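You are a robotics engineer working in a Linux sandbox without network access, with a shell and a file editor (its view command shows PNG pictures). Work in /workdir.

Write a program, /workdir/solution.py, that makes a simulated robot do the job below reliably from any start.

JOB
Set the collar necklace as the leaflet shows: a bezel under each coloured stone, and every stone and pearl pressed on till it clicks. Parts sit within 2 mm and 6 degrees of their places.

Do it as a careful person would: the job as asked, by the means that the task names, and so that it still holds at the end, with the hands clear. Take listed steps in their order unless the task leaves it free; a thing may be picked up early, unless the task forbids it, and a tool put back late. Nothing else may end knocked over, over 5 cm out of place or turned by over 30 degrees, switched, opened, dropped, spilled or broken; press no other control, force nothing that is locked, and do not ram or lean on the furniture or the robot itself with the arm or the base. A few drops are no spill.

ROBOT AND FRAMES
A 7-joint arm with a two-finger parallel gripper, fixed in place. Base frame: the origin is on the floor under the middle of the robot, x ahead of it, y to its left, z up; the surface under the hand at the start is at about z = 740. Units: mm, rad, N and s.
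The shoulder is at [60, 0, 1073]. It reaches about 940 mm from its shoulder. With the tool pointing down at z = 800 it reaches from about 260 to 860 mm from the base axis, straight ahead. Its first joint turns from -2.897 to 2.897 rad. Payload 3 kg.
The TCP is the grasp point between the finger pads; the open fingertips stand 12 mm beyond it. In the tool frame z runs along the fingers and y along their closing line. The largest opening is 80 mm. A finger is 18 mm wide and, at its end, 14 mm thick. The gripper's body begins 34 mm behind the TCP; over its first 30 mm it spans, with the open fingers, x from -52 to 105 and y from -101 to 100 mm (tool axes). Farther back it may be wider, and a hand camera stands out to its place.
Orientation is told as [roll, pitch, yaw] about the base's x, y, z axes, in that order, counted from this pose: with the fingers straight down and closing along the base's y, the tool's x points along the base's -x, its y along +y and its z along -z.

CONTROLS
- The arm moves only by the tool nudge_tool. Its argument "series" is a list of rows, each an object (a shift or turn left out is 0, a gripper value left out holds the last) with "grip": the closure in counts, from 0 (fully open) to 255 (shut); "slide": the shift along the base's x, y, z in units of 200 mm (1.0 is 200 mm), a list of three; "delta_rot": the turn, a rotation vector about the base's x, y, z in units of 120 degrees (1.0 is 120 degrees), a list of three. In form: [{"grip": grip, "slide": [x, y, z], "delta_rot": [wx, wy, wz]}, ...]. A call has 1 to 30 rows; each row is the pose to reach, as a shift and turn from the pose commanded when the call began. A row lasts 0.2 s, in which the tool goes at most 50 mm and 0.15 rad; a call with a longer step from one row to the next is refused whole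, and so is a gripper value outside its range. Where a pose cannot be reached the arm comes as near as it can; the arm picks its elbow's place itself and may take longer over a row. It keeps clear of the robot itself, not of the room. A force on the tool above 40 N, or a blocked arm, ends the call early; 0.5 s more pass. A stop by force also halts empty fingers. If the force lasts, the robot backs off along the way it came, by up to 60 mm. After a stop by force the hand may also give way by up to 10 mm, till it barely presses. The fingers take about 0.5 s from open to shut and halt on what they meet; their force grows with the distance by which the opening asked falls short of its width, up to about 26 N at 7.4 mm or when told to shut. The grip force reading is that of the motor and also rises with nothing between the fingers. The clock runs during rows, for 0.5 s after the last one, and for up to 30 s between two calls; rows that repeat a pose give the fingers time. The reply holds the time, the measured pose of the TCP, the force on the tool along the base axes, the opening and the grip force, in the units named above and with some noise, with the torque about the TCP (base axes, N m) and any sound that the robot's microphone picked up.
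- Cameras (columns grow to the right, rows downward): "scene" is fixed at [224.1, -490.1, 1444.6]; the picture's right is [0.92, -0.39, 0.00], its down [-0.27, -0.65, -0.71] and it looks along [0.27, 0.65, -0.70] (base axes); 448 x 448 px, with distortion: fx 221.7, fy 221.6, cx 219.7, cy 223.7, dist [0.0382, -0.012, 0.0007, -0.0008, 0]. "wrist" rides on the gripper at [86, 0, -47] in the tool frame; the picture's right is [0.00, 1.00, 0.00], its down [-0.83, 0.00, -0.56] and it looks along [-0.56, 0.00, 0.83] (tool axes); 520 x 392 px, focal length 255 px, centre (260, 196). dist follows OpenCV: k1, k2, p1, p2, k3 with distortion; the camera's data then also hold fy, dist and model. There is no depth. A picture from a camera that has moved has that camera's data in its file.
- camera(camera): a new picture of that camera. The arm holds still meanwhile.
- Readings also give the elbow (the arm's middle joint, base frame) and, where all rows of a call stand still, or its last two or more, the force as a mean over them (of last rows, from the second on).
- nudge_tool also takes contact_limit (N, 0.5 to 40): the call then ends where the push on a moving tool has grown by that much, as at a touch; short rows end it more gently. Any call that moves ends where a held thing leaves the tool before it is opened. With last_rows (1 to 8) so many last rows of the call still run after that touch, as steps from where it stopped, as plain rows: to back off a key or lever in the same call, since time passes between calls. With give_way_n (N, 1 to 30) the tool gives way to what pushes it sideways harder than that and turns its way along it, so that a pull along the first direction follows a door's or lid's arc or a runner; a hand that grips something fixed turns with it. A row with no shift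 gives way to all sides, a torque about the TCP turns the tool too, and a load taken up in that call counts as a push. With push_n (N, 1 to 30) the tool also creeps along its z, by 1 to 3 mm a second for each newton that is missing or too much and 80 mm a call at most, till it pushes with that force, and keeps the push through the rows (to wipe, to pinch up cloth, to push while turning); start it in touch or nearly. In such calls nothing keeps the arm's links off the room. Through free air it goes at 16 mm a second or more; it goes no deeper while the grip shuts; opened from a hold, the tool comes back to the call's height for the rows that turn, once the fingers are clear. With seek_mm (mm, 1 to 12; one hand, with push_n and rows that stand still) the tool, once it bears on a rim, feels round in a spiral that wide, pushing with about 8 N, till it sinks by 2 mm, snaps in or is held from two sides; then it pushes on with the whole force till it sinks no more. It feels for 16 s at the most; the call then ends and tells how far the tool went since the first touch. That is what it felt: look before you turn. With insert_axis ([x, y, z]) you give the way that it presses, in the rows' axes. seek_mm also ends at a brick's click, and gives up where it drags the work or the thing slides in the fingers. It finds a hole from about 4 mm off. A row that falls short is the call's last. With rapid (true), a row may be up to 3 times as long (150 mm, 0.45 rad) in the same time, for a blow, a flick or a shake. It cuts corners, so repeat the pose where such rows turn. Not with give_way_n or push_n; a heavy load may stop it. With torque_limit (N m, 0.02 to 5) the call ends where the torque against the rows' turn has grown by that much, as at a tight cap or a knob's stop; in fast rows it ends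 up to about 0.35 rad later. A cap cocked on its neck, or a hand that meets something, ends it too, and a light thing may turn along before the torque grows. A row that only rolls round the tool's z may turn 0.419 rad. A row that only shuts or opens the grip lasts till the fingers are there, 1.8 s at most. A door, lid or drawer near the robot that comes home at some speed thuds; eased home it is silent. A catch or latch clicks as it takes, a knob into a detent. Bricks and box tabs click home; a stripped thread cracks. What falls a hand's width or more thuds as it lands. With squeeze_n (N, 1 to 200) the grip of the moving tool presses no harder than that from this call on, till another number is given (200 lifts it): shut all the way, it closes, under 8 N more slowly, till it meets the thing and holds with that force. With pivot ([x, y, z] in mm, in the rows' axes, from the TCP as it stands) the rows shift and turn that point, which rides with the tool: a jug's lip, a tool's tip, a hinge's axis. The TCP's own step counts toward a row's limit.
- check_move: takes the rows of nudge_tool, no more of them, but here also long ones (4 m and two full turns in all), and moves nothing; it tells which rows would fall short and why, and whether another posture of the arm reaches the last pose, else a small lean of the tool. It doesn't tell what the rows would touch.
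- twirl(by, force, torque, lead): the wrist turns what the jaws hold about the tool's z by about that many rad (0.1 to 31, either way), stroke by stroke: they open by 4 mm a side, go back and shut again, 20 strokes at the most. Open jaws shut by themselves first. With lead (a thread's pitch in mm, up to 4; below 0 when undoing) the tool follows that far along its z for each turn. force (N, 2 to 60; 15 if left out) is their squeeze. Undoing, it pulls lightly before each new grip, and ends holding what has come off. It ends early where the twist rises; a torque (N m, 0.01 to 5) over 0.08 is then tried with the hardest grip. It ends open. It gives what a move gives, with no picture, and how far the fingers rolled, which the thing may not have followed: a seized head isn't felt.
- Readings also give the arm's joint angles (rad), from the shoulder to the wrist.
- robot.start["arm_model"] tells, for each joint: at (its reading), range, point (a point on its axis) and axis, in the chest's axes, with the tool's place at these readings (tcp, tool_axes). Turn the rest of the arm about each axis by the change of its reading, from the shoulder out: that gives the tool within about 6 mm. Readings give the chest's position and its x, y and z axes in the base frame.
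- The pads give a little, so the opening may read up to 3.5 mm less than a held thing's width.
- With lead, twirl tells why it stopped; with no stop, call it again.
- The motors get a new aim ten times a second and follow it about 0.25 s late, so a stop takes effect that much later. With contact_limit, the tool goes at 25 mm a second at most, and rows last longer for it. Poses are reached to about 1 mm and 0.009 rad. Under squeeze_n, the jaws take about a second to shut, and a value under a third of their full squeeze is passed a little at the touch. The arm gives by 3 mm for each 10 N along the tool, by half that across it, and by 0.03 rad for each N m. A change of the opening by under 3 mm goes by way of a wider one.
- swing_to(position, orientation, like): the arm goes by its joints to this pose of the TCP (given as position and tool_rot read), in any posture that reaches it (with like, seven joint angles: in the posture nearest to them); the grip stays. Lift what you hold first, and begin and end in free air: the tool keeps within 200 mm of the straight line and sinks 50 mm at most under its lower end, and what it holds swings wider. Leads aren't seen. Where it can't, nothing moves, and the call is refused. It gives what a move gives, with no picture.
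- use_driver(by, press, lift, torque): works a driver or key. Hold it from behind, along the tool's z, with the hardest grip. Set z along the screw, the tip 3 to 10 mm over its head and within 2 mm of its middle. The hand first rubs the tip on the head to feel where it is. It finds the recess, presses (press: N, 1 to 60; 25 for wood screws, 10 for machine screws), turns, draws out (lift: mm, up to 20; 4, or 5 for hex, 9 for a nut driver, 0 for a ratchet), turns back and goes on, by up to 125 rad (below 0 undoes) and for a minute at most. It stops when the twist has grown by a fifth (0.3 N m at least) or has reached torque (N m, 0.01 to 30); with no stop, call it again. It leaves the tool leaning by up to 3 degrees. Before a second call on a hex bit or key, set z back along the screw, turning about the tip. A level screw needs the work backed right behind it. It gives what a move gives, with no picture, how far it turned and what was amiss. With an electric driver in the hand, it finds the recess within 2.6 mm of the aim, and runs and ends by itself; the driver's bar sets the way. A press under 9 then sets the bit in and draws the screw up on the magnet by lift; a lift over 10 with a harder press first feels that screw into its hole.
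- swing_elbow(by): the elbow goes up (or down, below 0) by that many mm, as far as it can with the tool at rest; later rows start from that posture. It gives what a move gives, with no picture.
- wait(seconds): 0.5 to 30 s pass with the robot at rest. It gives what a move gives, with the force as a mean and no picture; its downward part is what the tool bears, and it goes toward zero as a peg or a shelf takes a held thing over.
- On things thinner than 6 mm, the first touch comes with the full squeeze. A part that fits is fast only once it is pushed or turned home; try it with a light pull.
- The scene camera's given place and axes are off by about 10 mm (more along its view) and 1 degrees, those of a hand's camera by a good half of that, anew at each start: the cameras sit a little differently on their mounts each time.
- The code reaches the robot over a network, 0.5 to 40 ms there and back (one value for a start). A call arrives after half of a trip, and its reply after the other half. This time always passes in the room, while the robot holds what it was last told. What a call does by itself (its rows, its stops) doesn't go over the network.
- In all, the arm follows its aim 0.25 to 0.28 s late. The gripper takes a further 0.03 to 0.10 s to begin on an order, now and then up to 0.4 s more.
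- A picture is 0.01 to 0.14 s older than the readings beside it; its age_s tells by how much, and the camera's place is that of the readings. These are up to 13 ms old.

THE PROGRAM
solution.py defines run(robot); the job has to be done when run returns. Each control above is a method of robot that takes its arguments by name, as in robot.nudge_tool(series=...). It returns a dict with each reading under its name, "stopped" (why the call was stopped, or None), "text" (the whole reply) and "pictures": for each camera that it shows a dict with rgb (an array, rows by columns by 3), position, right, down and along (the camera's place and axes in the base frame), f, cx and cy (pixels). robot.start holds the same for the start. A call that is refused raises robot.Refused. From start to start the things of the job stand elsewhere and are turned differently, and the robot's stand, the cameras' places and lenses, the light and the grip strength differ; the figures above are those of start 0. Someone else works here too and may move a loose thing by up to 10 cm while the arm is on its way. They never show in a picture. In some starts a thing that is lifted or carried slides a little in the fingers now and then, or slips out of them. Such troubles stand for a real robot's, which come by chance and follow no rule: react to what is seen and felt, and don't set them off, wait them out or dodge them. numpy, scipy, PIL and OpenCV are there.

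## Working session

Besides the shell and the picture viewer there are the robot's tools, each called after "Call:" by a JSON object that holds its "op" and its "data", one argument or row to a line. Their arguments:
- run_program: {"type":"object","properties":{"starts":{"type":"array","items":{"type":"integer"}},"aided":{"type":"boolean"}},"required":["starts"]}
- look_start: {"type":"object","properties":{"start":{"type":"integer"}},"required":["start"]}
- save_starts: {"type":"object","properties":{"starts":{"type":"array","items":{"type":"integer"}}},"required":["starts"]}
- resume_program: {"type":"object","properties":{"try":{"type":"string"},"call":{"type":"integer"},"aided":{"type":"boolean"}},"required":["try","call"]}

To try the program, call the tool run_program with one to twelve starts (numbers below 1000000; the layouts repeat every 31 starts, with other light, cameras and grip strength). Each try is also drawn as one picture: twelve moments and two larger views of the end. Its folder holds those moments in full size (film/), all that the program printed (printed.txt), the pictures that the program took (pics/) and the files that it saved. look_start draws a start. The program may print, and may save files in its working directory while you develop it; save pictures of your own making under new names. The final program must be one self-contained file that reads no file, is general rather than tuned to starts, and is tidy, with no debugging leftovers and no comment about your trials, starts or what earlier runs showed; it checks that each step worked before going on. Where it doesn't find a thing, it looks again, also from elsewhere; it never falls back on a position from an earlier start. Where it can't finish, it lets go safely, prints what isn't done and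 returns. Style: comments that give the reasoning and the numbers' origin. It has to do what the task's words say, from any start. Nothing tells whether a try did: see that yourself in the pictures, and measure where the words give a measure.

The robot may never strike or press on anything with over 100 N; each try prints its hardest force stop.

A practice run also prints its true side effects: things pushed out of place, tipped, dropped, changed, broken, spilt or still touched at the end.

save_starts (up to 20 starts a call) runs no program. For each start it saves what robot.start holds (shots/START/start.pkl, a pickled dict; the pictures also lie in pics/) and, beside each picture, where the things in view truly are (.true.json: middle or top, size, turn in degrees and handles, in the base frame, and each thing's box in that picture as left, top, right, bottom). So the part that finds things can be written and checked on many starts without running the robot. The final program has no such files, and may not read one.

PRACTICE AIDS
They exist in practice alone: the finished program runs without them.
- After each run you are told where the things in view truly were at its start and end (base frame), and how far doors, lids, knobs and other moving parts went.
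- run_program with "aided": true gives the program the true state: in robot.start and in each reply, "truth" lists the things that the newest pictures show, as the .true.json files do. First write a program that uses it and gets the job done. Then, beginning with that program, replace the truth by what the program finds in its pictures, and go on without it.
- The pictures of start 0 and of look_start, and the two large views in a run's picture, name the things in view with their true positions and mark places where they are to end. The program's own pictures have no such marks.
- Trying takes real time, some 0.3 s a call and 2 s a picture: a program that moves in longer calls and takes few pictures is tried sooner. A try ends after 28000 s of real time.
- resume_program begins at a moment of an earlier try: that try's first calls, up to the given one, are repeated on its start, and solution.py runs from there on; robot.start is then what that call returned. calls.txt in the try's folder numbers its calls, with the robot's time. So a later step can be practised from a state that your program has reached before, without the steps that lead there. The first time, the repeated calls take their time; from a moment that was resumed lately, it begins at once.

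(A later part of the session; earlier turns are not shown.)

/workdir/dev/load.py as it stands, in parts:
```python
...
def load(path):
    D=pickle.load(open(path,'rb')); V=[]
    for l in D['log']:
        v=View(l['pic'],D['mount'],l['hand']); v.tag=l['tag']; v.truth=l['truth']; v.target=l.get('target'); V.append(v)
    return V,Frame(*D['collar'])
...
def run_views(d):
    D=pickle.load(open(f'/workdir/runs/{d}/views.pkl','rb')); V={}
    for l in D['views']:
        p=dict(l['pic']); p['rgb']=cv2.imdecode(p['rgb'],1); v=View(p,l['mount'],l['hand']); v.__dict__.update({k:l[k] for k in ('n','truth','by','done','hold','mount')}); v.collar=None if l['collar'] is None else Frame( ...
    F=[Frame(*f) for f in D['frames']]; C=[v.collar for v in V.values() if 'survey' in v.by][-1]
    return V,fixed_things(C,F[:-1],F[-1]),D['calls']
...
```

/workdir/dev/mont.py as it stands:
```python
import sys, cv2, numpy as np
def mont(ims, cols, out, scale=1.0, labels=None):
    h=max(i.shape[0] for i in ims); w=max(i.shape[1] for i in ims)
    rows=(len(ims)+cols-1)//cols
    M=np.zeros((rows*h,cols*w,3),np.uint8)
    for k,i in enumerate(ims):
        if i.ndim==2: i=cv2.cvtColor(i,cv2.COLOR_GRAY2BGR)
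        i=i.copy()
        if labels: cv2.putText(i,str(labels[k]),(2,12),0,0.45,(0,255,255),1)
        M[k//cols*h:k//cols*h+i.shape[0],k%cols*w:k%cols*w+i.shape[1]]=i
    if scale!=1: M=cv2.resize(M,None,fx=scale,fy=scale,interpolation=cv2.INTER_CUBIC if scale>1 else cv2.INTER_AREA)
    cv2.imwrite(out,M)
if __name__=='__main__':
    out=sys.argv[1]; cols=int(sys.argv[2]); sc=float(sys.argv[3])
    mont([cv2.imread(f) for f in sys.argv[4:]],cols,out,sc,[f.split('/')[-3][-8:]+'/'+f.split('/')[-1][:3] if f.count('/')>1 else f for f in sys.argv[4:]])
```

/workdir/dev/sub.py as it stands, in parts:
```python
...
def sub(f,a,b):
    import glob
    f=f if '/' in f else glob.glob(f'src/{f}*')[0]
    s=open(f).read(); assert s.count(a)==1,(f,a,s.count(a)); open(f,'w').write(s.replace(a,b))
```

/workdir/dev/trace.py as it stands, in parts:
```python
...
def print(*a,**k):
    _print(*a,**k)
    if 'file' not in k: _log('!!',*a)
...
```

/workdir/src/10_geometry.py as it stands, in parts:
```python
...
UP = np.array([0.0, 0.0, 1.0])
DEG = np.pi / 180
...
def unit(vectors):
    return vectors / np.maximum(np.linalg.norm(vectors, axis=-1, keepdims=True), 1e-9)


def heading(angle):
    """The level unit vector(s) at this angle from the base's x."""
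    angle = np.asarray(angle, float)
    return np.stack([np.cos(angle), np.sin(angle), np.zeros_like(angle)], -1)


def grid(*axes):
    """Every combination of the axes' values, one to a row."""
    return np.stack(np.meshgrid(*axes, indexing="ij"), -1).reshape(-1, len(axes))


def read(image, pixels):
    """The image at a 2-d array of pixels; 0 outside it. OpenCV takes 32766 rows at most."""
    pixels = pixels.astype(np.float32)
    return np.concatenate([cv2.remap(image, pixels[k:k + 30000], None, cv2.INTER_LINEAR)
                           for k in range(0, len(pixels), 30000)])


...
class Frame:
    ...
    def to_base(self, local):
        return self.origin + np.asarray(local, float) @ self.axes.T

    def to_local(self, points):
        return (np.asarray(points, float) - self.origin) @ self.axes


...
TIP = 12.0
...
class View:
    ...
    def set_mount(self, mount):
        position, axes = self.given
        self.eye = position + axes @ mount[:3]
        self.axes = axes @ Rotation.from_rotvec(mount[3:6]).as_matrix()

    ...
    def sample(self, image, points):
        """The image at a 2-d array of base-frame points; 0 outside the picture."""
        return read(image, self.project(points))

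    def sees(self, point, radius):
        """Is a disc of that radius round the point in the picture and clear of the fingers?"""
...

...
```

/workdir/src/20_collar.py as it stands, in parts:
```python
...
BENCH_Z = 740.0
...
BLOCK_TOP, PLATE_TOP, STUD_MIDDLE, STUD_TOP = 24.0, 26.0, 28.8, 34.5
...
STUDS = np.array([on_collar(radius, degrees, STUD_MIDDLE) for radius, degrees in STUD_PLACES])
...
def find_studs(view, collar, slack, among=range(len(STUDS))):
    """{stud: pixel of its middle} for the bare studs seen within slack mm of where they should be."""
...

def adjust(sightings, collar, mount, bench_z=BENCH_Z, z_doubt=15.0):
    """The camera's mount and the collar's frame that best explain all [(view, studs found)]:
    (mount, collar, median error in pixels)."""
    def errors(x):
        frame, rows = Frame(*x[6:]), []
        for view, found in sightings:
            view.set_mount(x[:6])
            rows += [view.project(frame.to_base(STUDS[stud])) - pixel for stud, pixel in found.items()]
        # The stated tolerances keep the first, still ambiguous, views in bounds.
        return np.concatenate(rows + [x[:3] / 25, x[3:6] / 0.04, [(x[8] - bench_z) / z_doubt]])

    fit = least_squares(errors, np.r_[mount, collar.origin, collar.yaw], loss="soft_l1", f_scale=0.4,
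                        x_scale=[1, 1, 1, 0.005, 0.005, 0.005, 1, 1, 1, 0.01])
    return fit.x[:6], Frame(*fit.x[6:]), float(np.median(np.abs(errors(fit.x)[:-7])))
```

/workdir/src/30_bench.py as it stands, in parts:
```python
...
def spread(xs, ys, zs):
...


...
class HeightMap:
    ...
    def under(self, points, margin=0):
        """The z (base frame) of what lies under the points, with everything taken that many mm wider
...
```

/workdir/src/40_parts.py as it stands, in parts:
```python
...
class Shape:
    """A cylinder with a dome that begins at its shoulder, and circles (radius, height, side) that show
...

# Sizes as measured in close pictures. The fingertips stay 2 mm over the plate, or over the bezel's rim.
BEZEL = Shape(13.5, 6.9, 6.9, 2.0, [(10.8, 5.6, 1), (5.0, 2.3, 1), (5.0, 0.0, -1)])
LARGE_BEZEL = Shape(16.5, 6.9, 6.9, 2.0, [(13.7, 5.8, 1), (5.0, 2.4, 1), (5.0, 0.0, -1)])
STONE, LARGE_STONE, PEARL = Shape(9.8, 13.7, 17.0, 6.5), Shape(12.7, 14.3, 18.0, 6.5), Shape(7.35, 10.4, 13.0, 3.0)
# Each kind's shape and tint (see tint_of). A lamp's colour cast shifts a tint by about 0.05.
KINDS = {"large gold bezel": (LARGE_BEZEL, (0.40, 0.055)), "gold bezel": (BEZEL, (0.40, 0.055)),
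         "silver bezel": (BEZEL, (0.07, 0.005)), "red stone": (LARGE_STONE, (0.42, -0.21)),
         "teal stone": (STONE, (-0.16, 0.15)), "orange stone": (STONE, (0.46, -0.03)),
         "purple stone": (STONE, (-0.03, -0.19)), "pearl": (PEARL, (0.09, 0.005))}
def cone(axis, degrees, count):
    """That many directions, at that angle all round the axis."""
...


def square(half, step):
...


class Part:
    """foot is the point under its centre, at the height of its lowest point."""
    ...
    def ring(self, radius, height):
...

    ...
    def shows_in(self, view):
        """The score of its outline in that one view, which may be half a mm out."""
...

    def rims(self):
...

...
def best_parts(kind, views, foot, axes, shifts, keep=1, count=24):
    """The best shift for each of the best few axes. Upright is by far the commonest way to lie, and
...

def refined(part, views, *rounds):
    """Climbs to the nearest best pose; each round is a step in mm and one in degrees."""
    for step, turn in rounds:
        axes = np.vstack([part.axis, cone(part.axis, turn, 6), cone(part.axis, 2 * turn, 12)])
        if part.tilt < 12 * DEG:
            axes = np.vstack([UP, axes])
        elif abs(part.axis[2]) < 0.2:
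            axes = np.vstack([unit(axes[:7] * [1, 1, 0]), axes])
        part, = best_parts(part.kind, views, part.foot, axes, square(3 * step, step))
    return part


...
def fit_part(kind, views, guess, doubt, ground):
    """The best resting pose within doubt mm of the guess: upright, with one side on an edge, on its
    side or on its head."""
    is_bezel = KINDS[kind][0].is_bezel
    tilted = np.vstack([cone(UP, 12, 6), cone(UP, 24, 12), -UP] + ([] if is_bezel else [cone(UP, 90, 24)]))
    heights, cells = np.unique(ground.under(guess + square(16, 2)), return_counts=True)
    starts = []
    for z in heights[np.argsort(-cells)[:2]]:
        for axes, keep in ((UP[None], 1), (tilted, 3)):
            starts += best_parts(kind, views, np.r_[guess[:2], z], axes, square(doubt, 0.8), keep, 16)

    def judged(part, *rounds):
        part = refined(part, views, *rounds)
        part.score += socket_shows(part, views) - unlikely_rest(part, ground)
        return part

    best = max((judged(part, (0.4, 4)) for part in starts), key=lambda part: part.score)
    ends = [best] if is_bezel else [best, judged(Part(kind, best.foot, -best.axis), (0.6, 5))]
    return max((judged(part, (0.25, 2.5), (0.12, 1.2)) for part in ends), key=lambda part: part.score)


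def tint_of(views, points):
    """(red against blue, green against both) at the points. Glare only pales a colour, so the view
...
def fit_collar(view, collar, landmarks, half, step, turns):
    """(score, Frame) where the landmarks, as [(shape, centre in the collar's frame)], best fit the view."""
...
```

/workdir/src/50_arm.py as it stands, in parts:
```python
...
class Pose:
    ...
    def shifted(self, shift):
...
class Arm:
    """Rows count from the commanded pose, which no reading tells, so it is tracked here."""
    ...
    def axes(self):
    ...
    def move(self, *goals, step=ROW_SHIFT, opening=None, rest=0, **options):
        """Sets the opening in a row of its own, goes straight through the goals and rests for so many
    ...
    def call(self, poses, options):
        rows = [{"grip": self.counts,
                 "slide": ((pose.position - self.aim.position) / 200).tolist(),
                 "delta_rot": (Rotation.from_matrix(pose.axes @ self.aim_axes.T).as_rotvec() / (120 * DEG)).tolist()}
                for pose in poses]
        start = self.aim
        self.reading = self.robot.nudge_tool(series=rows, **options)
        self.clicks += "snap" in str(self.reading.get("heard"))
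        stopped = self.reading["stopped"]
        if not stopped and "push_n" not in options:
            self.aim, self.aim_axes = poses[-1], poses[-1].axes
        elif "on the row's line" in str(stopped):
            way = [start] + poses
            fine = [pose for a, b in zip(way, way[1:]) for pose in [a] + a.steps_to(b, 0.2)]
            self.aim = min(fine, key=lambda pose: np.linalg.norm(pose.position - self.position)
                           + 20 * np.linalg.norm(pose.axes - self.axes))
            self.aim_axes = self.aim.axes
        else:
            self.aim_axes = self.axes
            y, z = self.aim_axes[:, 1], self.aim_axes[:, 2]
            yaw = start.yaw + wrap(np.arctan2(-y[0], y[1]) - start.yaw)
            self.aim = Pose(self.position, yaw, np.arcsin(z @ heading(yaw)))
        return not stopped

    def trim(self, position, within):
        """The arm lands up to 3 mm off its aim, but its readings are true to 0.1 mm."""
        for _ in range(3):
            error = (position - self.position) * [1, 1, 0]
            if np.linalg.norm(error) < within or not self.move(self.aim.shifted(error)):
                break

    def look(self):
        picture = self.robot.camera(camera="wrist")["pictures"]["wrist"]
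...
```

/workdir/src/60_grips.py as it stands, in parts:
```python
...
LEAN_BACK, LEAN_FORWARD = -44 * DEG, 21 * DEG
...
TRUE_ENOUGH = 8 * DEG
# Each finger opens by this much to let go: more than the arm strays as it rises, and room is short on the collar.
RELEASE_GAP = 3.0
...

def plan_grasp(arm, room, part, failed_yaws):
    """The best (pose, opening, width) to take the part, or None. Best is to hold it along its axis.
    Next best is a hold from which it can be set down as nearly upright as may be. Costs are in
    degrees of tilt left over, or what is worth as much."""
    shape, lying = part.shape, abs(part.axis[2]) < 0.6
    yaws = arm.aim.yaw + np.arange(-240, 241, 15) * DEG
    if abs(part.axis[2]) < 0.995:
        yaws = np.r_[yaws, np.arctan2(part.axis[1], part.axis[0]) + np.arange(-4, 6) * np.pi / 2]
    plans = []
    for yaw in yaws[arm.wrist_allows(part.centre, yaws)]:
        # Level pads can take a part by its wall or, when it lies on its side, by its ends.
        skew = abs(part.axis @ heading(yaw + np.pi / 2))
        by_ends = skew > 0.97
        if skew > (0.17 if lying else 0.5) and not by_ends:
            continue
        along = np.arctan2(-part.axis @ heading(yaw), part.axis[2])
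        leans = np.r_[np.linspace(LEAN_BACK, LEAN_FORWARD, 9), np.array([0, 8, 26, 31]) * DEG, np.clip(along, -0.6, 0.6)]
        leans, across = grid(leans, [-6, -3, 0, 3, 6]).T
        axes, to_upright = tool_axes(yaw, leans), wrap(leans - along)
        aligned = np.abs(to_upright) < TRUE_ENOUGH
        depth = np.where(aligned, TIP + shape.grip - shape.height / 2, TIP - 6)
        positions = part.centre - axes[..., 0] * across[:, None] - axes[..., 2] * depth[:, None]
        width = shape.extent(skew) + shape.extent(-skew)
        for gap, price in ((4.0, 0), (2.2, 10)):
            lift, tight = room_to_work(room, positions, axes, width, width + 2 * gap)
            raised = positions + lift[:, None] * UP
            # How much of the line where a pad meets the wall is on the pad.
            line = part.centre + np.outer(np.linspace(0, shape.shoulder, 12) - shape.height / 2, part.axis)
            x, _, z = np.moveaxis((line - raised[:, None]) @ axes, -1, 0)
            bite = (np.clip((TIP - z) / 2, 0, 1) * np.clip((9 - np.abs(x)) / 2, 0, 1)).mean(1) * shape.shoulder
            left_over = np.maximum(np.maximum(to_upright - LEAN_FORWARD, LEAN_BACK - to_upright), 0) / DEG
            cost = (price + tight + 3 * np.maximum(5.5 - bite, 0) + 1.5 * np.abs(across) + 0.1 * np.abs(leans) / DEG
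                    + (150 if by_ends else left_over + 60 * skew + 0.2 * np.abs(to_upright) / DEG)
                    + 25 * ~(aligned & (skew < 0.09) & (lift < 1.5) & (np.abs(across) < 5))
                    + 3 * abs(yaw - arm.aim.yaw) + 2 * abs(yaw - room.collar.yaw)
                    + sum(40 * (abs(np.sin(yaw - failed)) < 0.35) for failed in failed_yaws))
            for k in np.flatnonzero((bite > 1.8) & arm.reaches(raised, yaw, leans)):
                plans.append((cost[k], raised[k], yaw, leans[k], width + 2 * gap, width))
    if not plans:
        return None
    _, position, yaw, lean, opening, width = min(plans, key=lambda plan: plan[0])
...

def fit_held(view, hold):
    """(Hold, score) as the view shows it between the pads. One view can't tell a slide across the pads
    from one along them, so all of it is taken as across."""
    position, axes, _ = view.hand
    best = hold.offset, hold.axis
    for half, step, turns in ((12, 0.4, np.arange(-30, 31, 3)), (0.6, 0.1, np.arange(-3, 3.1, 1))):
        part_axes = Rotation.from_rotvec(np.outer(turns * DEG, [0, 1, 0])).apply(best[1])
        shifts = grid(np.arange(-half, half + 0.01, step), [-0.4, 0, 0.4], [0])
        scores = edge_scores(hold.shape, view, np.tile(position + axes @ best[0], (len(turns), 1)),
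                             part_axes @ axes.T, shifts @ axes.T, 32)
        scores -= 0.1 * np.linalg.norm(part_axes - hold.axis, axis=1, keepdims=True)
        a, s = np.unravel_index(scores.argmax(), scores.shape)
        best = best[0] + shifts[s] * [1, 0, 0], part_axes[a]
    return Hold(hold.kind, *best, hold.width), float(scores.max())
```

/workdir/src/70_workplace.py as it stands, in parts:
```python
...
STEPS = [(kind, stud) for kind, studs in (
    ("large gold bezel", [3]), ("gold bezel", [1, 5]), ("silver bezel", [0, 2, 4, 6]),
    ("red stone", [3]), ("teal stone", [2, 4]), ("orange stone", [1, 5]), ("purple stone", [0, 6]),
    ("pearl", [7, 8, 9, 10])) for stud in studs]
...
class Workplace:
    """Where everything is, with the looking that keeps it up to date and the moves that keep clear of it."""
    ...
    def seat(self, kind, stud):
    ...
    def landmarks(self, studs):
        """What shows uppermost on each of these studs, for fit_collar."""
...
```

```bash
cd /workdir; cp -r src /tmp/src_011; cat dev/sub.py; cat > /tmp/e.py <<'EOF'
exec(open('/workdir/dev/sub.py').read())
# arm
sub('50','''            self.aim, self.aim_axes = poses[-1], poses[-1].axes
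''','''            # The arm's own error comes and goes; what lasts is an error of the tracked pose.
            self.aim = poses[-1].shifted(np.clip(0.2 * (self.position - poses[-1].position), -2, 2))
            self.aim_axes = self.aim.axes
''')
sub('50','''    def trim(self, position, within):
        """The arm lands up to 3 mm off its aim, but its readings are true to 0.1 mm."""
        for _ in range(3):
            error = (position - self.position) * [1, 1, 0]
            if np.linalg.norm(error) < within or not self.move(self.aim.shifted(error)):
                break
''','''    def trim(self, position, within):
        """Brings the TCP to the position, within (x, y, z) mm. The arm lands a few mm off its aim and keeps
        about two thirds of that error through a short move; its readings are true to 0.1 mm."""
        for _ in range(3):
            aim = Pose(position - 0.65 * (self.position - self.aim.position), self.aim.yaw, self.aim.lean)
            if np.linalg.norm((position - self.position) / within) < 1 or not self.move(aim, contact_limit=4):
                break
''')
# grips
sub('60','''def plan_grasp(arm, room, part, failed_yaws):
    """The best (pose, opening, width) to take the part, or None. Best is to hold it along its axis.
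    Next best is a hold from which it can be set down as nearly upright as may be. Costs are in
    degrees of tilt left over, or what is worth as much."""
    shape, lying = part.shape, abs(part.axis[2]) < 0.6
    yaws = arm.aim.yaw + np.arange(-240, 241, 15) * DEG
''','''def bite_on(part, positions, axes):
    """For each pose: how many mm of the part's wall are on the pad that has less of it."""
    closing = axes[0, :, 1]
    sides = part.shape.radius * unit(closing - (closing @ part.axis) * part.axis)
    if abs(closing @ part.axis) > BY_ENDS:
        sides = 0 * sides
    line = part.centre + np.outer(np.linspace(0, part.shape.shoulder, 12) - part.shape.height / 2, part.axis)
    bites = []
    for wall in (line - sides, line + sides):
        x, _, z = np.moveaxis((wall - positions[:, None]) @ axes, -1, 0)
        bites.append((np.clip((TIP - z) / 2, 0, 1) * np.clip((9 - np.abs(x)) / 2, 0, 1)).mean(1))
    return np.minimum(*bites) * part.shape.shoulder


def plan_grasp(arm, room, part, failed_yaws, step=15, gaps=((4.0, 0), (2.2, 10))):
    """The best (pose, opening, width) to take the part, or None. Best is to hold it along its axis.
    Next best is a hold from which it can be set down as nearly upright as may be. Costs are in
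    degrees of tilt left over, or what is worth as much. step is that of the search in degrees; gaps are
    those between pad and part on the way down, each with its cost."""
    shape, lying = part.shape, abs(part.axis[2]) < 0.6
    yaws = arm.aim.yaw + np.arange(-240, 241, step) * DEG
''')
sub('60','''        by_ends = skew > 0.97
        if skew > (0.17 if lying else 0.5) and not by_ends:
            continue
''','''        by_ends, askew = skew > BY_ENDS, skew > (0.17 if lying else 0.5)
''')
sub('60','''np.r_[np.linspace(LEAN_BACK, LEAN_FORWARD, 9), np.array([0, 8, 26, 31]) * DEG, np.clip(along, -0.6, 0.6)]''','''np.r_[np.arange(LEAN_BACK, LEAN_FORWARD + 12 * DEG, 0.54 * step * DEG), 0, np.clip(along, -0.6, 0.6)]''')
sub('60','''in ((4.0, 0), (2.2, 10)):''','''in gaps:''')
sub('60','''            # How much of the line where a pad meets the wall is on the pad.
            line = part.centre + np.outer(np.linspace(0, shape.shoulder, 12) - shape.height / 2, part.axis)
            x, _, z = np.moveaxis((line - raised[:, None]) @ axes, -1, 0)
            bite = (np.clip((TIP - z) / 2, 0, 1) * np.clip((9 - np.abs(x)) / 2, 0, 1)).mean(1) * shape.shoulder
''','''            bite = bite_on(part, raised, axes)
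''')
sub('60','''(150 if by_ends else left_over''','''(150 if by_ends else 250 if askew else left_over''')
sub('60','''# Each finger opens''','''# Where the cosine between its axis and the closing line is above this, the pads meet a part's ends.
BY_ENDS = 0.97
# Each finger opens''')
s=open('/workdir/src/60_grips.py').read(); s=s[:s.index('\n\ndef fit_held')]; open('/workdir/src/60_grips.py','w').write(s)
sub('40','Shape(9.8, 13.7, 17.0, 6.5), Shape(12.7, 14.3, 18.0, 6.5)','Shape(9.8, 13.7, 17.0, 7.3), Shape(12.7, 14.3, 18.0, 7.3)')
sub('40','The fingertips stay 2 mm over the plate, or over the bezel\'s rim.','The fingertips stay 2 mm over the plate, or 3 mm over the bezel\'s rim.')
EOF
python3 /tmp/e.py; cat > dev/mc.py <<'EOF'
exec(open('/workdir/dev/load.py').read())
class R: pass
rng=np.random.default_rng(0)
for s in [int(a) for a in sys.argv[2:]]:
    V,G,calls=run_views(f'011_start{s}'); C=G.collar
    r=R(); r.start=pickle.load(open(f'shots/{s}/start.pkl','rb')); arm=Arm(r)
    n=0; bad=[]; fine=0; t0=time.time()
    while n<int(sys.argv[1]):
        kind=['silver bezel','teal stone','pearl'][n%3]
        # a part's place, moved by up to 100 mm
        p=np.array([rng.uniform(-170,110),rng.choice([-1,1])*rng.uniform(160,430),0])+rng.uniform(40,100)*heading(rng.uniform(0,7))
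        f=C.to_base(p); f[2]=G.under(f); P=Part(kind,f)
        if f[2]>C.origin[2]+7 or G.under(P.rims(),2).max()>f[2]+0.1 or p[0]<-185: continue
        n+=1; arm.aim=Pose([0,0,0],C.yaw)
        if plan_grasp(arm,G,P,[]) is None:
            fine+=1
            if plan_grasp(arm,G,P,[],4,((2.2,0),(1.5,10))) is None: bad.append((kind[-5:],p[:2].round().astype(int).tolist(),int(np.hypot(*f[:2]))))
    print(s,'fine',fine,'bad',len(bad),bad,round(time.time()-t0))
EOF
(python3 dev/mc.py 100 12 2 5 & python3 dev/mc.py 100 0 4 14; wait)
```

```text
import os; os.chdir('/workdir')
def sub(f,a,b):
    import glob
    f=f if '/' in f else glob.glob(f'src/{f}*')[0]
    s=open(f).read(); assert s.count(a)==1,(f,a,s.count(a)); open(f,'w').write(s.replace(a,b))
0 fine 1 bad 1 [('stone', [181, -139], 781)] 62
4 fine 1 bad 1 [('stone', [143, 481], 943)] 63
14 fine 4 bad 4 [('pearl', [172, 286], 912), ('stone', [111, 455], 927), ('stone', [204, 349], 964), ('bezel', [154, 308], 903)] 68
12 fine 4 bad 3 [('pearl', [196, 195], 861), ('bezel', [173, -300], 862), ('stone', [160, 423], 910)] 77
2 fine 1 bad 1 [('stone', [143, 481], 926)] 61
5 fine 7 bad 6 [('bezel', [182, -271], 924), ('stone', [111, 455], 902), ('stone', [204, 349], 946), ('bezel', [171, -302], 925), ('stone', [182, -354], 955), ('pearl', [70, -150], 783)] 77
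```

```bash
cd /workdir; ls runs/011_start12/film | head -30; python3 - <<'EOF'
import cv2,glob,sys
sys.path.insert(0,'dev'); from mont import mont
f=sorted(glob.glob('runs/011_start12/film/*'))
ims=[cv2.imread(x) for x in f]; print([i.shape for i in ims][:3])
mont([ims[k] for k in (3,5,6,9)],2,'view/a.png',1)
EOF
```

```text
00_0s.png
01_23s.png
02_92s.png
03_118s.png
04_173s.png
05_216s.png
06_305s.png
07_379s.png
08_523s.png
09_646s.png
10_847s.png
11_924s.png
[(400, 640, 3), (400, 640, 3), (400, 640, 3)]
```

View /workdir/view/a.png

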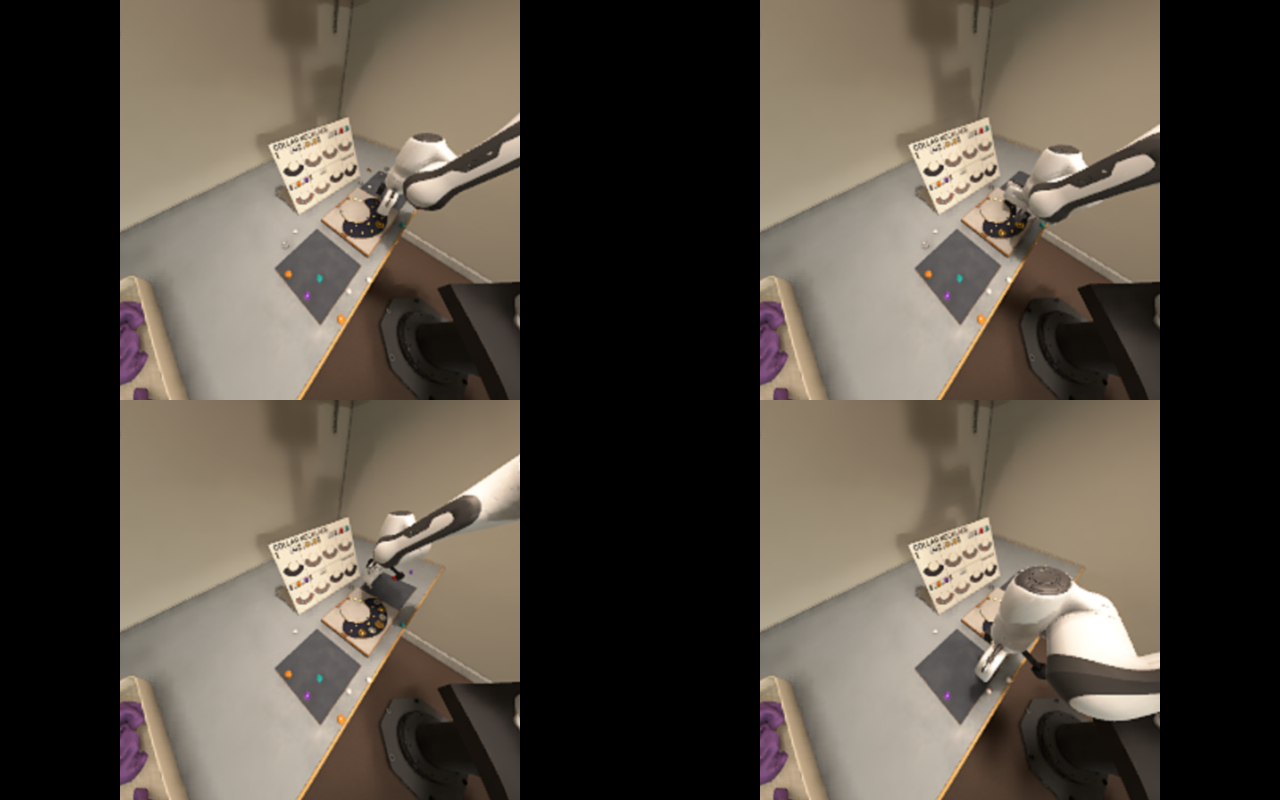

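```bash
cd /workdir; cat > /tmp/a.py <<'EOF'
exec(open('/workdir/dev/load.py').read())
class R: pass
FULL=HAND_BODY
SLIM=np.vstack([spread((-32, 32, 5), (-101, 101, 15), [-34]), spread((70, 105, 3), (-45, 45, 7), [-34]),spread((-52, 105, 5), (-101, 101, 7), [-100]), spread((-70, 70, 4), (-70, 70, 4), [-200])])
for s,kind,p in [(0,'teal stone',[181,-139]),(12,'pearl',[196,195]),(12,'silver bezel',[173,-300]),(5,'pearl',[70,-150]),(12,'silver bezel',[103.2,-130.2]),(12,'silver bezel',[100,-60]),(12,'teal stone',[95,0]),(12,'teal stone',[118,-100])]:
    V,G,calls=run_views(f'011_start{s}'); C=G.collar
    r=R(); r.start=pickle.load(open(f'shots/{s}/start.pkl','rb')); arm=Arm(r); arm.aim=Pose([0,0,0],C.yaw)
    f=C.to_base([*p,0]); f[2]=G.under(f); P=Part(kind,f); o=[]
    for HAND_BODY in (FULL,SLIM):
        for args in ((),(4,((2.2,0),(1.5,10)))):
            pl=plan_grasp(arm,G,P,[],*args); o.append(pl and (round((pl[0].yaw-C.yaw)/DEG),round(pl[0].lean/DEG)))
    print(s,kind,p,int(np.hypot(*f[:2])),o)
EOF
python3 /tmp/a.py
cat > /tmp/b.py <<'EOF'
exec(open('/workdir/dev/load.py').read())
def tint2(view,points):
    rgb=view.sample(view.rgb,points[None])[0]+4.0
    ok=rgb.max(1)<250
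    if ok.sum()>=4: rgb=rgb[ok]
    r,g,b=np.median(rgb/rgb.sum(1,keepdims=True),0); return r-b
for d in sorted(glob.glob('/workdir/runs/011_*')):
    V,G,_=run_views(d.split('/')[-1]); rows={}
    for v in V.values():
        if v.collar is None: continue
        for t in v.truth:
            if t['name']=='bezel' and t['tilt']==0 and t['foot_top_z'][0]<750:
                P=Part('gold bezel',np.r_[t['centre'][:2],t['foot_top_z'][0]])
                if v.sees(P.centre,14) and np.linalg.norm(v.eye-P.centre)<300 and P.shows_in(v)>0.15:
                    face=np.vstack([P.ring(r*P.shape.radius,0.7*P.shape.shoulder) for r in (0.5,0.7)])
                    wide=np.vstack([P.ring(r*P.shape.radius,0.7*P.shape.shoulder) for r in (0.5,0.7,0.9)])
                    rows.setdefault(tuple(t['centre']),[]).append((tint_of([v],face)[0],tint2(v,face),tint2(v,wide)))
    g=[np.array(r) for r in rows.values() if np.max(np.array(r)[:,0])>0.25]; s=[np.array(r) for r in rows.values() if np.max(np.array(r)[:,0])<=0.25]
    g=np.vstack(g); s=np.vstack(s)
    print(d[-7:],'gold min',g.min(0).round(2),'frac<.24',(g<.24).mean(0).round(2),'silver max',s.max(0).round(2),len(g),len(s))
EOF
python3 /tmp/b.py
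```

```text
0 teal stone [181, -139] 781 [None, None, None, (80, 23)]
12 pearl [196, 195] 861 [None, None, None, None]
12 silver bezel [173, -300] 862 [None, None, None, None]
5 pearl [70, -150] 782 [None, None, (-30, 0), (-44, 10)]
12 silver bezel [103.2, -130.2] 752 [None, (-8, 8), (0, 5), (-8, 1)]
12 silver bezel [100, -60] 741 [(0, 5), (-4, 8), (0, 0), (0, 0)]
12 teal stone [95, 0] 735 [(0, 5), (-4, 0), (0, 0), (0, 0)]
12 teal stone [118, -100] 763 [None, (-8, 10), (0, 5), (-8, 4)]
_start0 gold min [0.23 0.23 0.22] frac<.24 [0.09 0.09 0.09] silver max [0.1 0.1 0.1] 11 15
_start1 gold min [0.07 0.25 0.24] frac<.24 [0.17 0.   0.  ] silver max [0.1  0.1  0.09] 6 14
start12 gold min [0.36 0.36 0.36] frac<.24 [0. 0. 0.] silver max [0.15 0.15 0.14] 4 52
start14 gold min [0.32 0.32 0.32] frac<.24 [0. 0. 0.] silver max [0.12 0.12 0.11] 7 21
start15 gold min [0.32 0.32 0.32] frac<.24 [0. 0. 0.] silver max [0.13 0.13 0.12] 14 22
_start2 gold min [0.19 0.2  0.2 ] frac<.24 [0.11 0.11 0.11] silver max [0.09 0.09 0.09] 9 14
_start3 gold min [0.18 0.25 0.31] frac<.24 [0.1 0.  0. ] silver max [0.15 0.15 0.15] 10 24
_start4 gold min [0.04 0.04 0.05] frac<.24 [0.14 0.14 0.14] silver max [0.13 0.13 0.13] 7 21
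_start5 gold min [0.   0.1  0.06] frac<.24 [0.17 0.17 0.17] silver max [0.08 0.08 0.07] 6 30
_start6 gold min [-0.01 -0.01  0.  ] frac<.24 [0.11 0.11 0.11] silver max [0.12 0.12 0.11] 9 21
_start8 gold min [-0.01 -0.01  0.  ] frac<.24 [0.47 0.46 0.32] silver max [0.12 0.12 0.11] 74 151
_start9 gold min [0.02 0.02 0.26] frac<.24 [0.12 0.12 0.  ] silver max [0.14 0.14 0.13] 8 27
```

```bash
cd /workdir; for s in 011_start6 011_start8 011_start12 010_start12 010_start0 010_start7; do grep -A6 'left the tool' runs/$s/log.txt | grep -v '!!\|==' | cut -c1-210 | head -5; echo; done
```

```text
[ 430  650.8]    call {} pos [-50.7, 68.5, 73.0] F [0.3, -0.7, -0.5] w 0.1 28.2 heard None | stopped in row 10: the held thing left the tool; the commanded pose is now the measured one
[ 433  657.0]   inspect [-50.7, 68.5, 0.0] 260 1 cpu 6.1 []
[ 435  665.0]   collar 0.55 [-2.1  0.7] 1.0
[ 435  665.0]   collar 0.56 [-1.4 -0. ] 1.0
[ 436  670.0]    OFF AIM 7.2 [-67.6, 6.4, 178.9] [0.78, 0.401, 0.3, 1.908, -0.024, 1.183, 0.29]

[ 638 1365.1]    call {} pos [-47.3, 100.2, 68.2] F [-0.7, -0.1, -0.7] w 0.0 17.7 heard None | stopped in row 15: the held thing left the tool; the commanded pose is now the measured one
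[ 641 1373.1]   inspect [-47.3, 100.2, 0.0] 260 1 cpu 3.6 [('pearl', 0.8, 5), ('silver bezel', 0.54, 1)]
[ 643 1378.0]   inspect [-29.9, -14.2, 29.7] 150 1 cpu 1.1 [('silver bezel', 0.97, 2)]
[ 643 1378.0]   grasp ('[-29.1, -14.9, 40.6] yaw 0 lean -3', 8.0)
[ 645 1381.3]   study silver bezel [-29.9, -14.9, 29.7] tilt 1 sc 0.72 TRUE bezel d=[0.5, -0.8, -1.4] tilt=0 z=[764.0, 771.0] 2

[ 411  594.5]    call {} pos [-86.8, 20.9, 76.3] F [2.3, -1.1, -0.9] w 0.3 23.5 heard None | stopped in row 10: the held thing left the tool; the commanded pose is now the measured one
[ 413  600.3]    OFF AIM 8.6 [-46.9, 29.4, 208.9] [1.239, 0.194, -0.302, 2.169, 0.084, 0.785, 0.089]
[ 414  601.5]    OFF AIM 8.3 [-68.5, 29.1, 204.6] [1.244, 0.143, -0.3, 2.251, 0.065, 0.752, 0.108]
[ 415  602.8]    OFF AIM 7.6 [-48.1, 38.8, 207.5] [1.215, 0.194, -0.262, 2.169, 0.075, 0.784, -0.15]
[ 417  604.6]   inspect [-86.8, 20.9, 0.0] 260 1 cpu 6.0 []

[  62  118.6]    call {} pos [-83.5, -80.9, 67.3] F [0.2, 0.5, -0.5] w 0.0 26.4 heard None | stopped in row 13: the held thing left the tool; the commanded pose is now the measured one
[  65  126.9] Traceback (most recent call last):
  File "solution.py", line 1621, in run
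    try: _run(_Robot(robot))
         ~~~~^^^^^^^^^^^^^^^
```

```bash
cd /workdir; cat > /tmp/e.py <<'EOF'
exec(open('/workdir/dev/sub.py').read())
# ---- parts: free height and more tilts on the collar
sub('40','''    """Climbs to the nearest best pose; each round is a step in mm and one in degrees."""
    for step, turn in rounds:''','''    """Climbs to the nearest best pose; each round is a step in mm and one in degrees. rises are the
    steps in height that are tried."""
    for step, turn in rounds:''')
sub('40','def refined(part, views, *rounds):','def refined(part, views, *rounds, rises=(0,)):')
sub('40','''        part, = best_parts(part.kind, views, part.foot, axes, square(3 * step, step))''','''        part, = best_parts(part.kind, views, part.foot, axes, step * grid(range(-3, 4), range(-3, 4), rises))''')
sub('40','''    side or on its head."""
    is_bezel = KINDS[kind][0].is_bezel
    tilted = np.vstack([cone(UP, 12, 6), cone(UP, 24, 12), -UP] + ([] if is_bezel else [cone(UP, 90, 24)]))
    heights, cells = np.unique(ground.under(guess + square(16, 2)), return_counts=True)
    starts = []
    for z in heights[np.argsort(-cells)[:2]]:''','''    side or on its head. Among the studs it may be propped at any tilt and height; two views tell which."""
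    is_bezel = KINDS[kind][0].is_bezel
    heights, cells = np.unique(ground.under(guess + square(16, 2)), return_counts=True)
    heights = heights[np.argsort(-cells)[:2]]
    propped = ground.collar.to_local(guess)[2] > BLOCK_TOP
    tilts = [(12, 6), (24, 12), (180, 1)] + ([] if is_bezel else [(90, 24)])
    if propped:
        tilts += [(38, 14), (160, 10)] + ([] if is_bezel else [(55, 18), (72, 20), (110, 20), (135, 16)])
    tilted, starts = np.vstack([cone(UP, *tilt) for tilt in tilts]), []
    for z in heights:''')
sub('40','''        part = refined(part, views, *rounds)
''','''        part = refined(part, views, *rounds, rises=(-3, 0, 3) if propped and len(views) > 1 else (0,))
''')
sub('40','''    best = max((judged(part, (0.4, 4)) for part in starts)''','''    best = max((judged(part, (0.4, 4)) for part in starts)''')
# ---- calibration prior
sub('20','def adjust(sightings, collar, mount, bench_z=BENCH_Z, z_doubt=15.0):','def adjust(sightings, collar, mount):')
sub('20','''        # The stated tolerances keep the first, still ambiguous, views in bounds.
        return np.concatenate(rows + [x[:3] / 25, x[3:6] / 0.04, [(x[8] - bench_z) / z_doubt]])''','''        # The stated tolerances and bench height keep the first, still ambiguous, views in bounds.
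        return np.concatenate(rows + [x[:3] / 25, x[3:6] / 0.04, [(x[8] - BENCH_Z) / ZD]])''')
EOF
python3 /tmp/e.py; cat > /tmp/a.py <<'EOF'
exec(open('/workdir/dev/load.py').read())
for d in sorted(glob.glob('/workdir/runs/011_*')):
    V,G,_=run_views(d.split('/')[-1]); vs=[v for v in V.values() if 'stud_view' in v.by and 'calibrate' in v.by]; C=G.collar
    m=[v for v in V.values() if 'survey' in v.by][0]; C=m.collar; mount=m.mount; o=d[-7:]
    for v in vs: v.set_mount(mount)
    S=[(v,find_studs(v,C,3)) for v in vs]
    H=[v for v in V.values() if 'hover' in v.by][:14]
    for ZD in (15,1,0.4):
        mo,c,e=adjust(S,C,mount); E=[]
        for v in H:
            v.set_mount(mo)
            T=[t for t in v.truth if t['name'] in('bezel','snap stone') and t['tilt']==0 and t['foot_top_z'][0]<750]
            for t in T:
                P=Part('gold bezel' if t['name']=='bezel' else 'teal stone',np.r_[t['centre'][:2],t['foot_top_z'][0]-740+c.origin[2]])
                if np.linalg.norm(P.centre-v.hand[0])<80:
                    q,=best_parts(P.kind,[v],P.foot,UP[None],square(3,0.15)); 
                    if q.score>.3: E.append((q.foot-P.foot)@v.hand[1])
        E=np.array(E)
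        o+=f' | z {c.origin[2]:.2f} e {e:.2f} bias {E.mean(0)[:2].round(2)}'
    print(o)
EOF
python3 /tmp/a.py
```

```text
_start0 | z 740.29 e 0.20 bias [-0.64 -0.13] | z 740.22 e 0.19 bias [-0.64 -0.12] | z 740.10 e 0.19 bias [-0.62 -0.1 ]
_start1 | z 739.72 e 0.18 bias [-0.76  0.7 ] | z 739.80 e 0.18 bias [-0.76  0.7 ] | z 739.92 e 0.17 bias [-0.79  0.72]
start12 | z 739.69 e 0.17 bias [-0.34 -0.11] | z 739.78 e 0.18 bias [-0.36 -0.13] | z 739.91 e 0.18 bias [-0.36 -0.13]
start14 | z 739.66 e 0.19 bias [-0.53  0.32] | z 739.75 e 0.20 bias [-0.56  0.32] | z 739.89 e 0.19 bias [-0.59  0.35]
start15 | z 740.53 e 0.16 bias [-0.85  0.39] | z 740.38 e 0.16 bias [-0.81  0.38] | z 740.16 e 0.17 bias [-0.78  0.38]
_start2 | z 739.88 e 0.14 bias [-0.56  0.18] | z 739.92 e 0.14 bias [-0.59  0.19] | z 739.97 e 0.14 bias [-0.61  0.19]
_start3 | z 739.56 e 0.21 bias [-0.77  0.07] | z 739.66 e 0.22 bias [-0.78  0.08] | z 739.84 e 0.22 bias [-0.8   0.07]
_start4 | z 739.44 e 0.21 bias [-0.81  0.09] | z 739.58 e 0.20 bias [-0.81  0.09] | z 739.80 e 0.20 bias [-0.88  0.09]
_start5 | z 739.62 e 0.22 bias [-1.21  0.09] | z 739.72 e 0.20 bias [-1.23  0.08] | z 739.88 e 0.19 bias [-1.28  0.08]
_start6 | z 740.36 e 0.19 bias [-1.09  0.06] | z 740.27 e 0.20 bias [-1.06  0.02] | z 740.11 e 0.21 bias [-1.    0.04]
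_start8 | z 739.62 e 0.18 bias [-1.    0.36] | z 739.70 e 0.17 bias [-1.01  0.36] | z 739.86 e 0.16 bias [-1.01  0.36]
_start9 | z 740.30 e 0.19 bias [-0.42  0.01] | z 740.23 e 0.19 bias [-0.41  0.02] | z 740.10 e 0.19 bias [-0.37  0.02]
```

```bash
cd /workdir; sed -i 's|/ ZD\]|/ 0.4]|' src/20_collar.py; cat > /tmp/a.py <<'EOF'
exec(open('/workdir/dev/load.py').read())
A=[];B=[];F=[]
for d in sorted(glob.glob('/workdir/runs/011_*')):
    V,G,_=run_views(d.split('/')[-1]); W=Workplace(None); f=[]
    for v in V.values():
        W.collar,W.done=v.collar,v.done
        if 'check_over' in v.by:
            stud=np.linalg.norm(v.collar.to_base(STUDS)-v.hand[0],axis=1).argmin()
            if stud>6: continue
            near = np.flatnonzero(np.linalg.norm(STUDS - STUDS[stud], axis=1) < 70)
            sc,W.collar=fit_collar(v,v.collar,W.landmarks(near),4,.2,[0])
            step=[s for s in STEPS if s[1]==stud][0]
            (A if step in v.done else B).append(W.seat(*step).shows_in(v))
        if 'finish' in v.by:
            _,W.collar=fit_collar(v,v.collar,W.landmarks(range(11)),3,.2,np.arange(-6,7)*DEG/4)
            f=[W.seat(*s).shows_in(v) for s in v.done if not KINDS[s[0]][0].is_bezel]
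            print(d[-7:],np.round(f,2),v.collar.to_local(W.collar.origin).round(1),round((W.collar.yaw-v.collar.yaw)/DEG,2))
print('bezel there',np.percentile(A,[0,5,50]).round(2),'bare',np.percentile(B,[50,95,100]).round(2))
EOF
python3 /tmp/a.py
```

```text
_start0 [0.24 0.28 0.29 0.51 0.69 0.33 0.34 0.92 0.86 0.76 0.93] [-0.6  0.9  0. ] 0.5
_start1 [0.34 0.29 0.41 0.49 0.54 0.4  0.32 0.87 0.87 0.7  0.89] [-0.4  0.8  0. ] 0.25
start12 [0.17 0.51 0.34 0.64 0.66 0.46 0.98 0.95 0.74 0.96] [ 0.1 -0.4  0. ] 0.25
start14 [0.3  0.4  0.3  0.48 0.63 0.42 0.38 0.82 0.74 0.51 0.79] [0.3 1.1 0. ] 0.25
start15 [0.12 0.41 0.38 0.49 0.7  0.42 0.32 0.82 0.78 0.68 0.88] [-0.7  1.6  0. ] 0.5
_start2 [0.22 0.37 0.29 0.56 0.61 0.54 0.28 1.01 0.92 0.76 0.92] [-0.   0.6  0. ] 0.5
_start3 [0.22 0.18 0.23 0.6  0.66 0.38 0.32 0.98 0.87 0.77 0.88] [0.2 0.4 0. ] 0.25
_start4 [0.21 0.22 0.33 0.43 0.61 0.35 0.49 0.78 0.79 0.67 0.82] [-0.2  1.2  0. ] 0.25
_start5 [0.34 0.42 0.24 0.63 0.65 0.53 0.55 1.05 1.   0.69 0.94] [0.3 0.6 0. ] 0.25
_start6 [0.19 0.43 0.25 0.36 0.74 0.28 0.37 0.82 0.81 0.73 0.89] [-0.7  1.   0. ] 0.25
_start8 [0.31 0.24 0.28 0.5  0.42 0.38 0.93 0.88 0.54 0.92] [-0.2  0.6  0. ] 0.25
_start9 [0.17 0.38 0.28 0.53 0.66 0.49 0.34 0.99 0.95 0.81 0.94] [0.4 0.4 0. ] 0.25
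bezel there [0.29 0.46 0.69] bare [-0.15 -0.07 -0.05]
```

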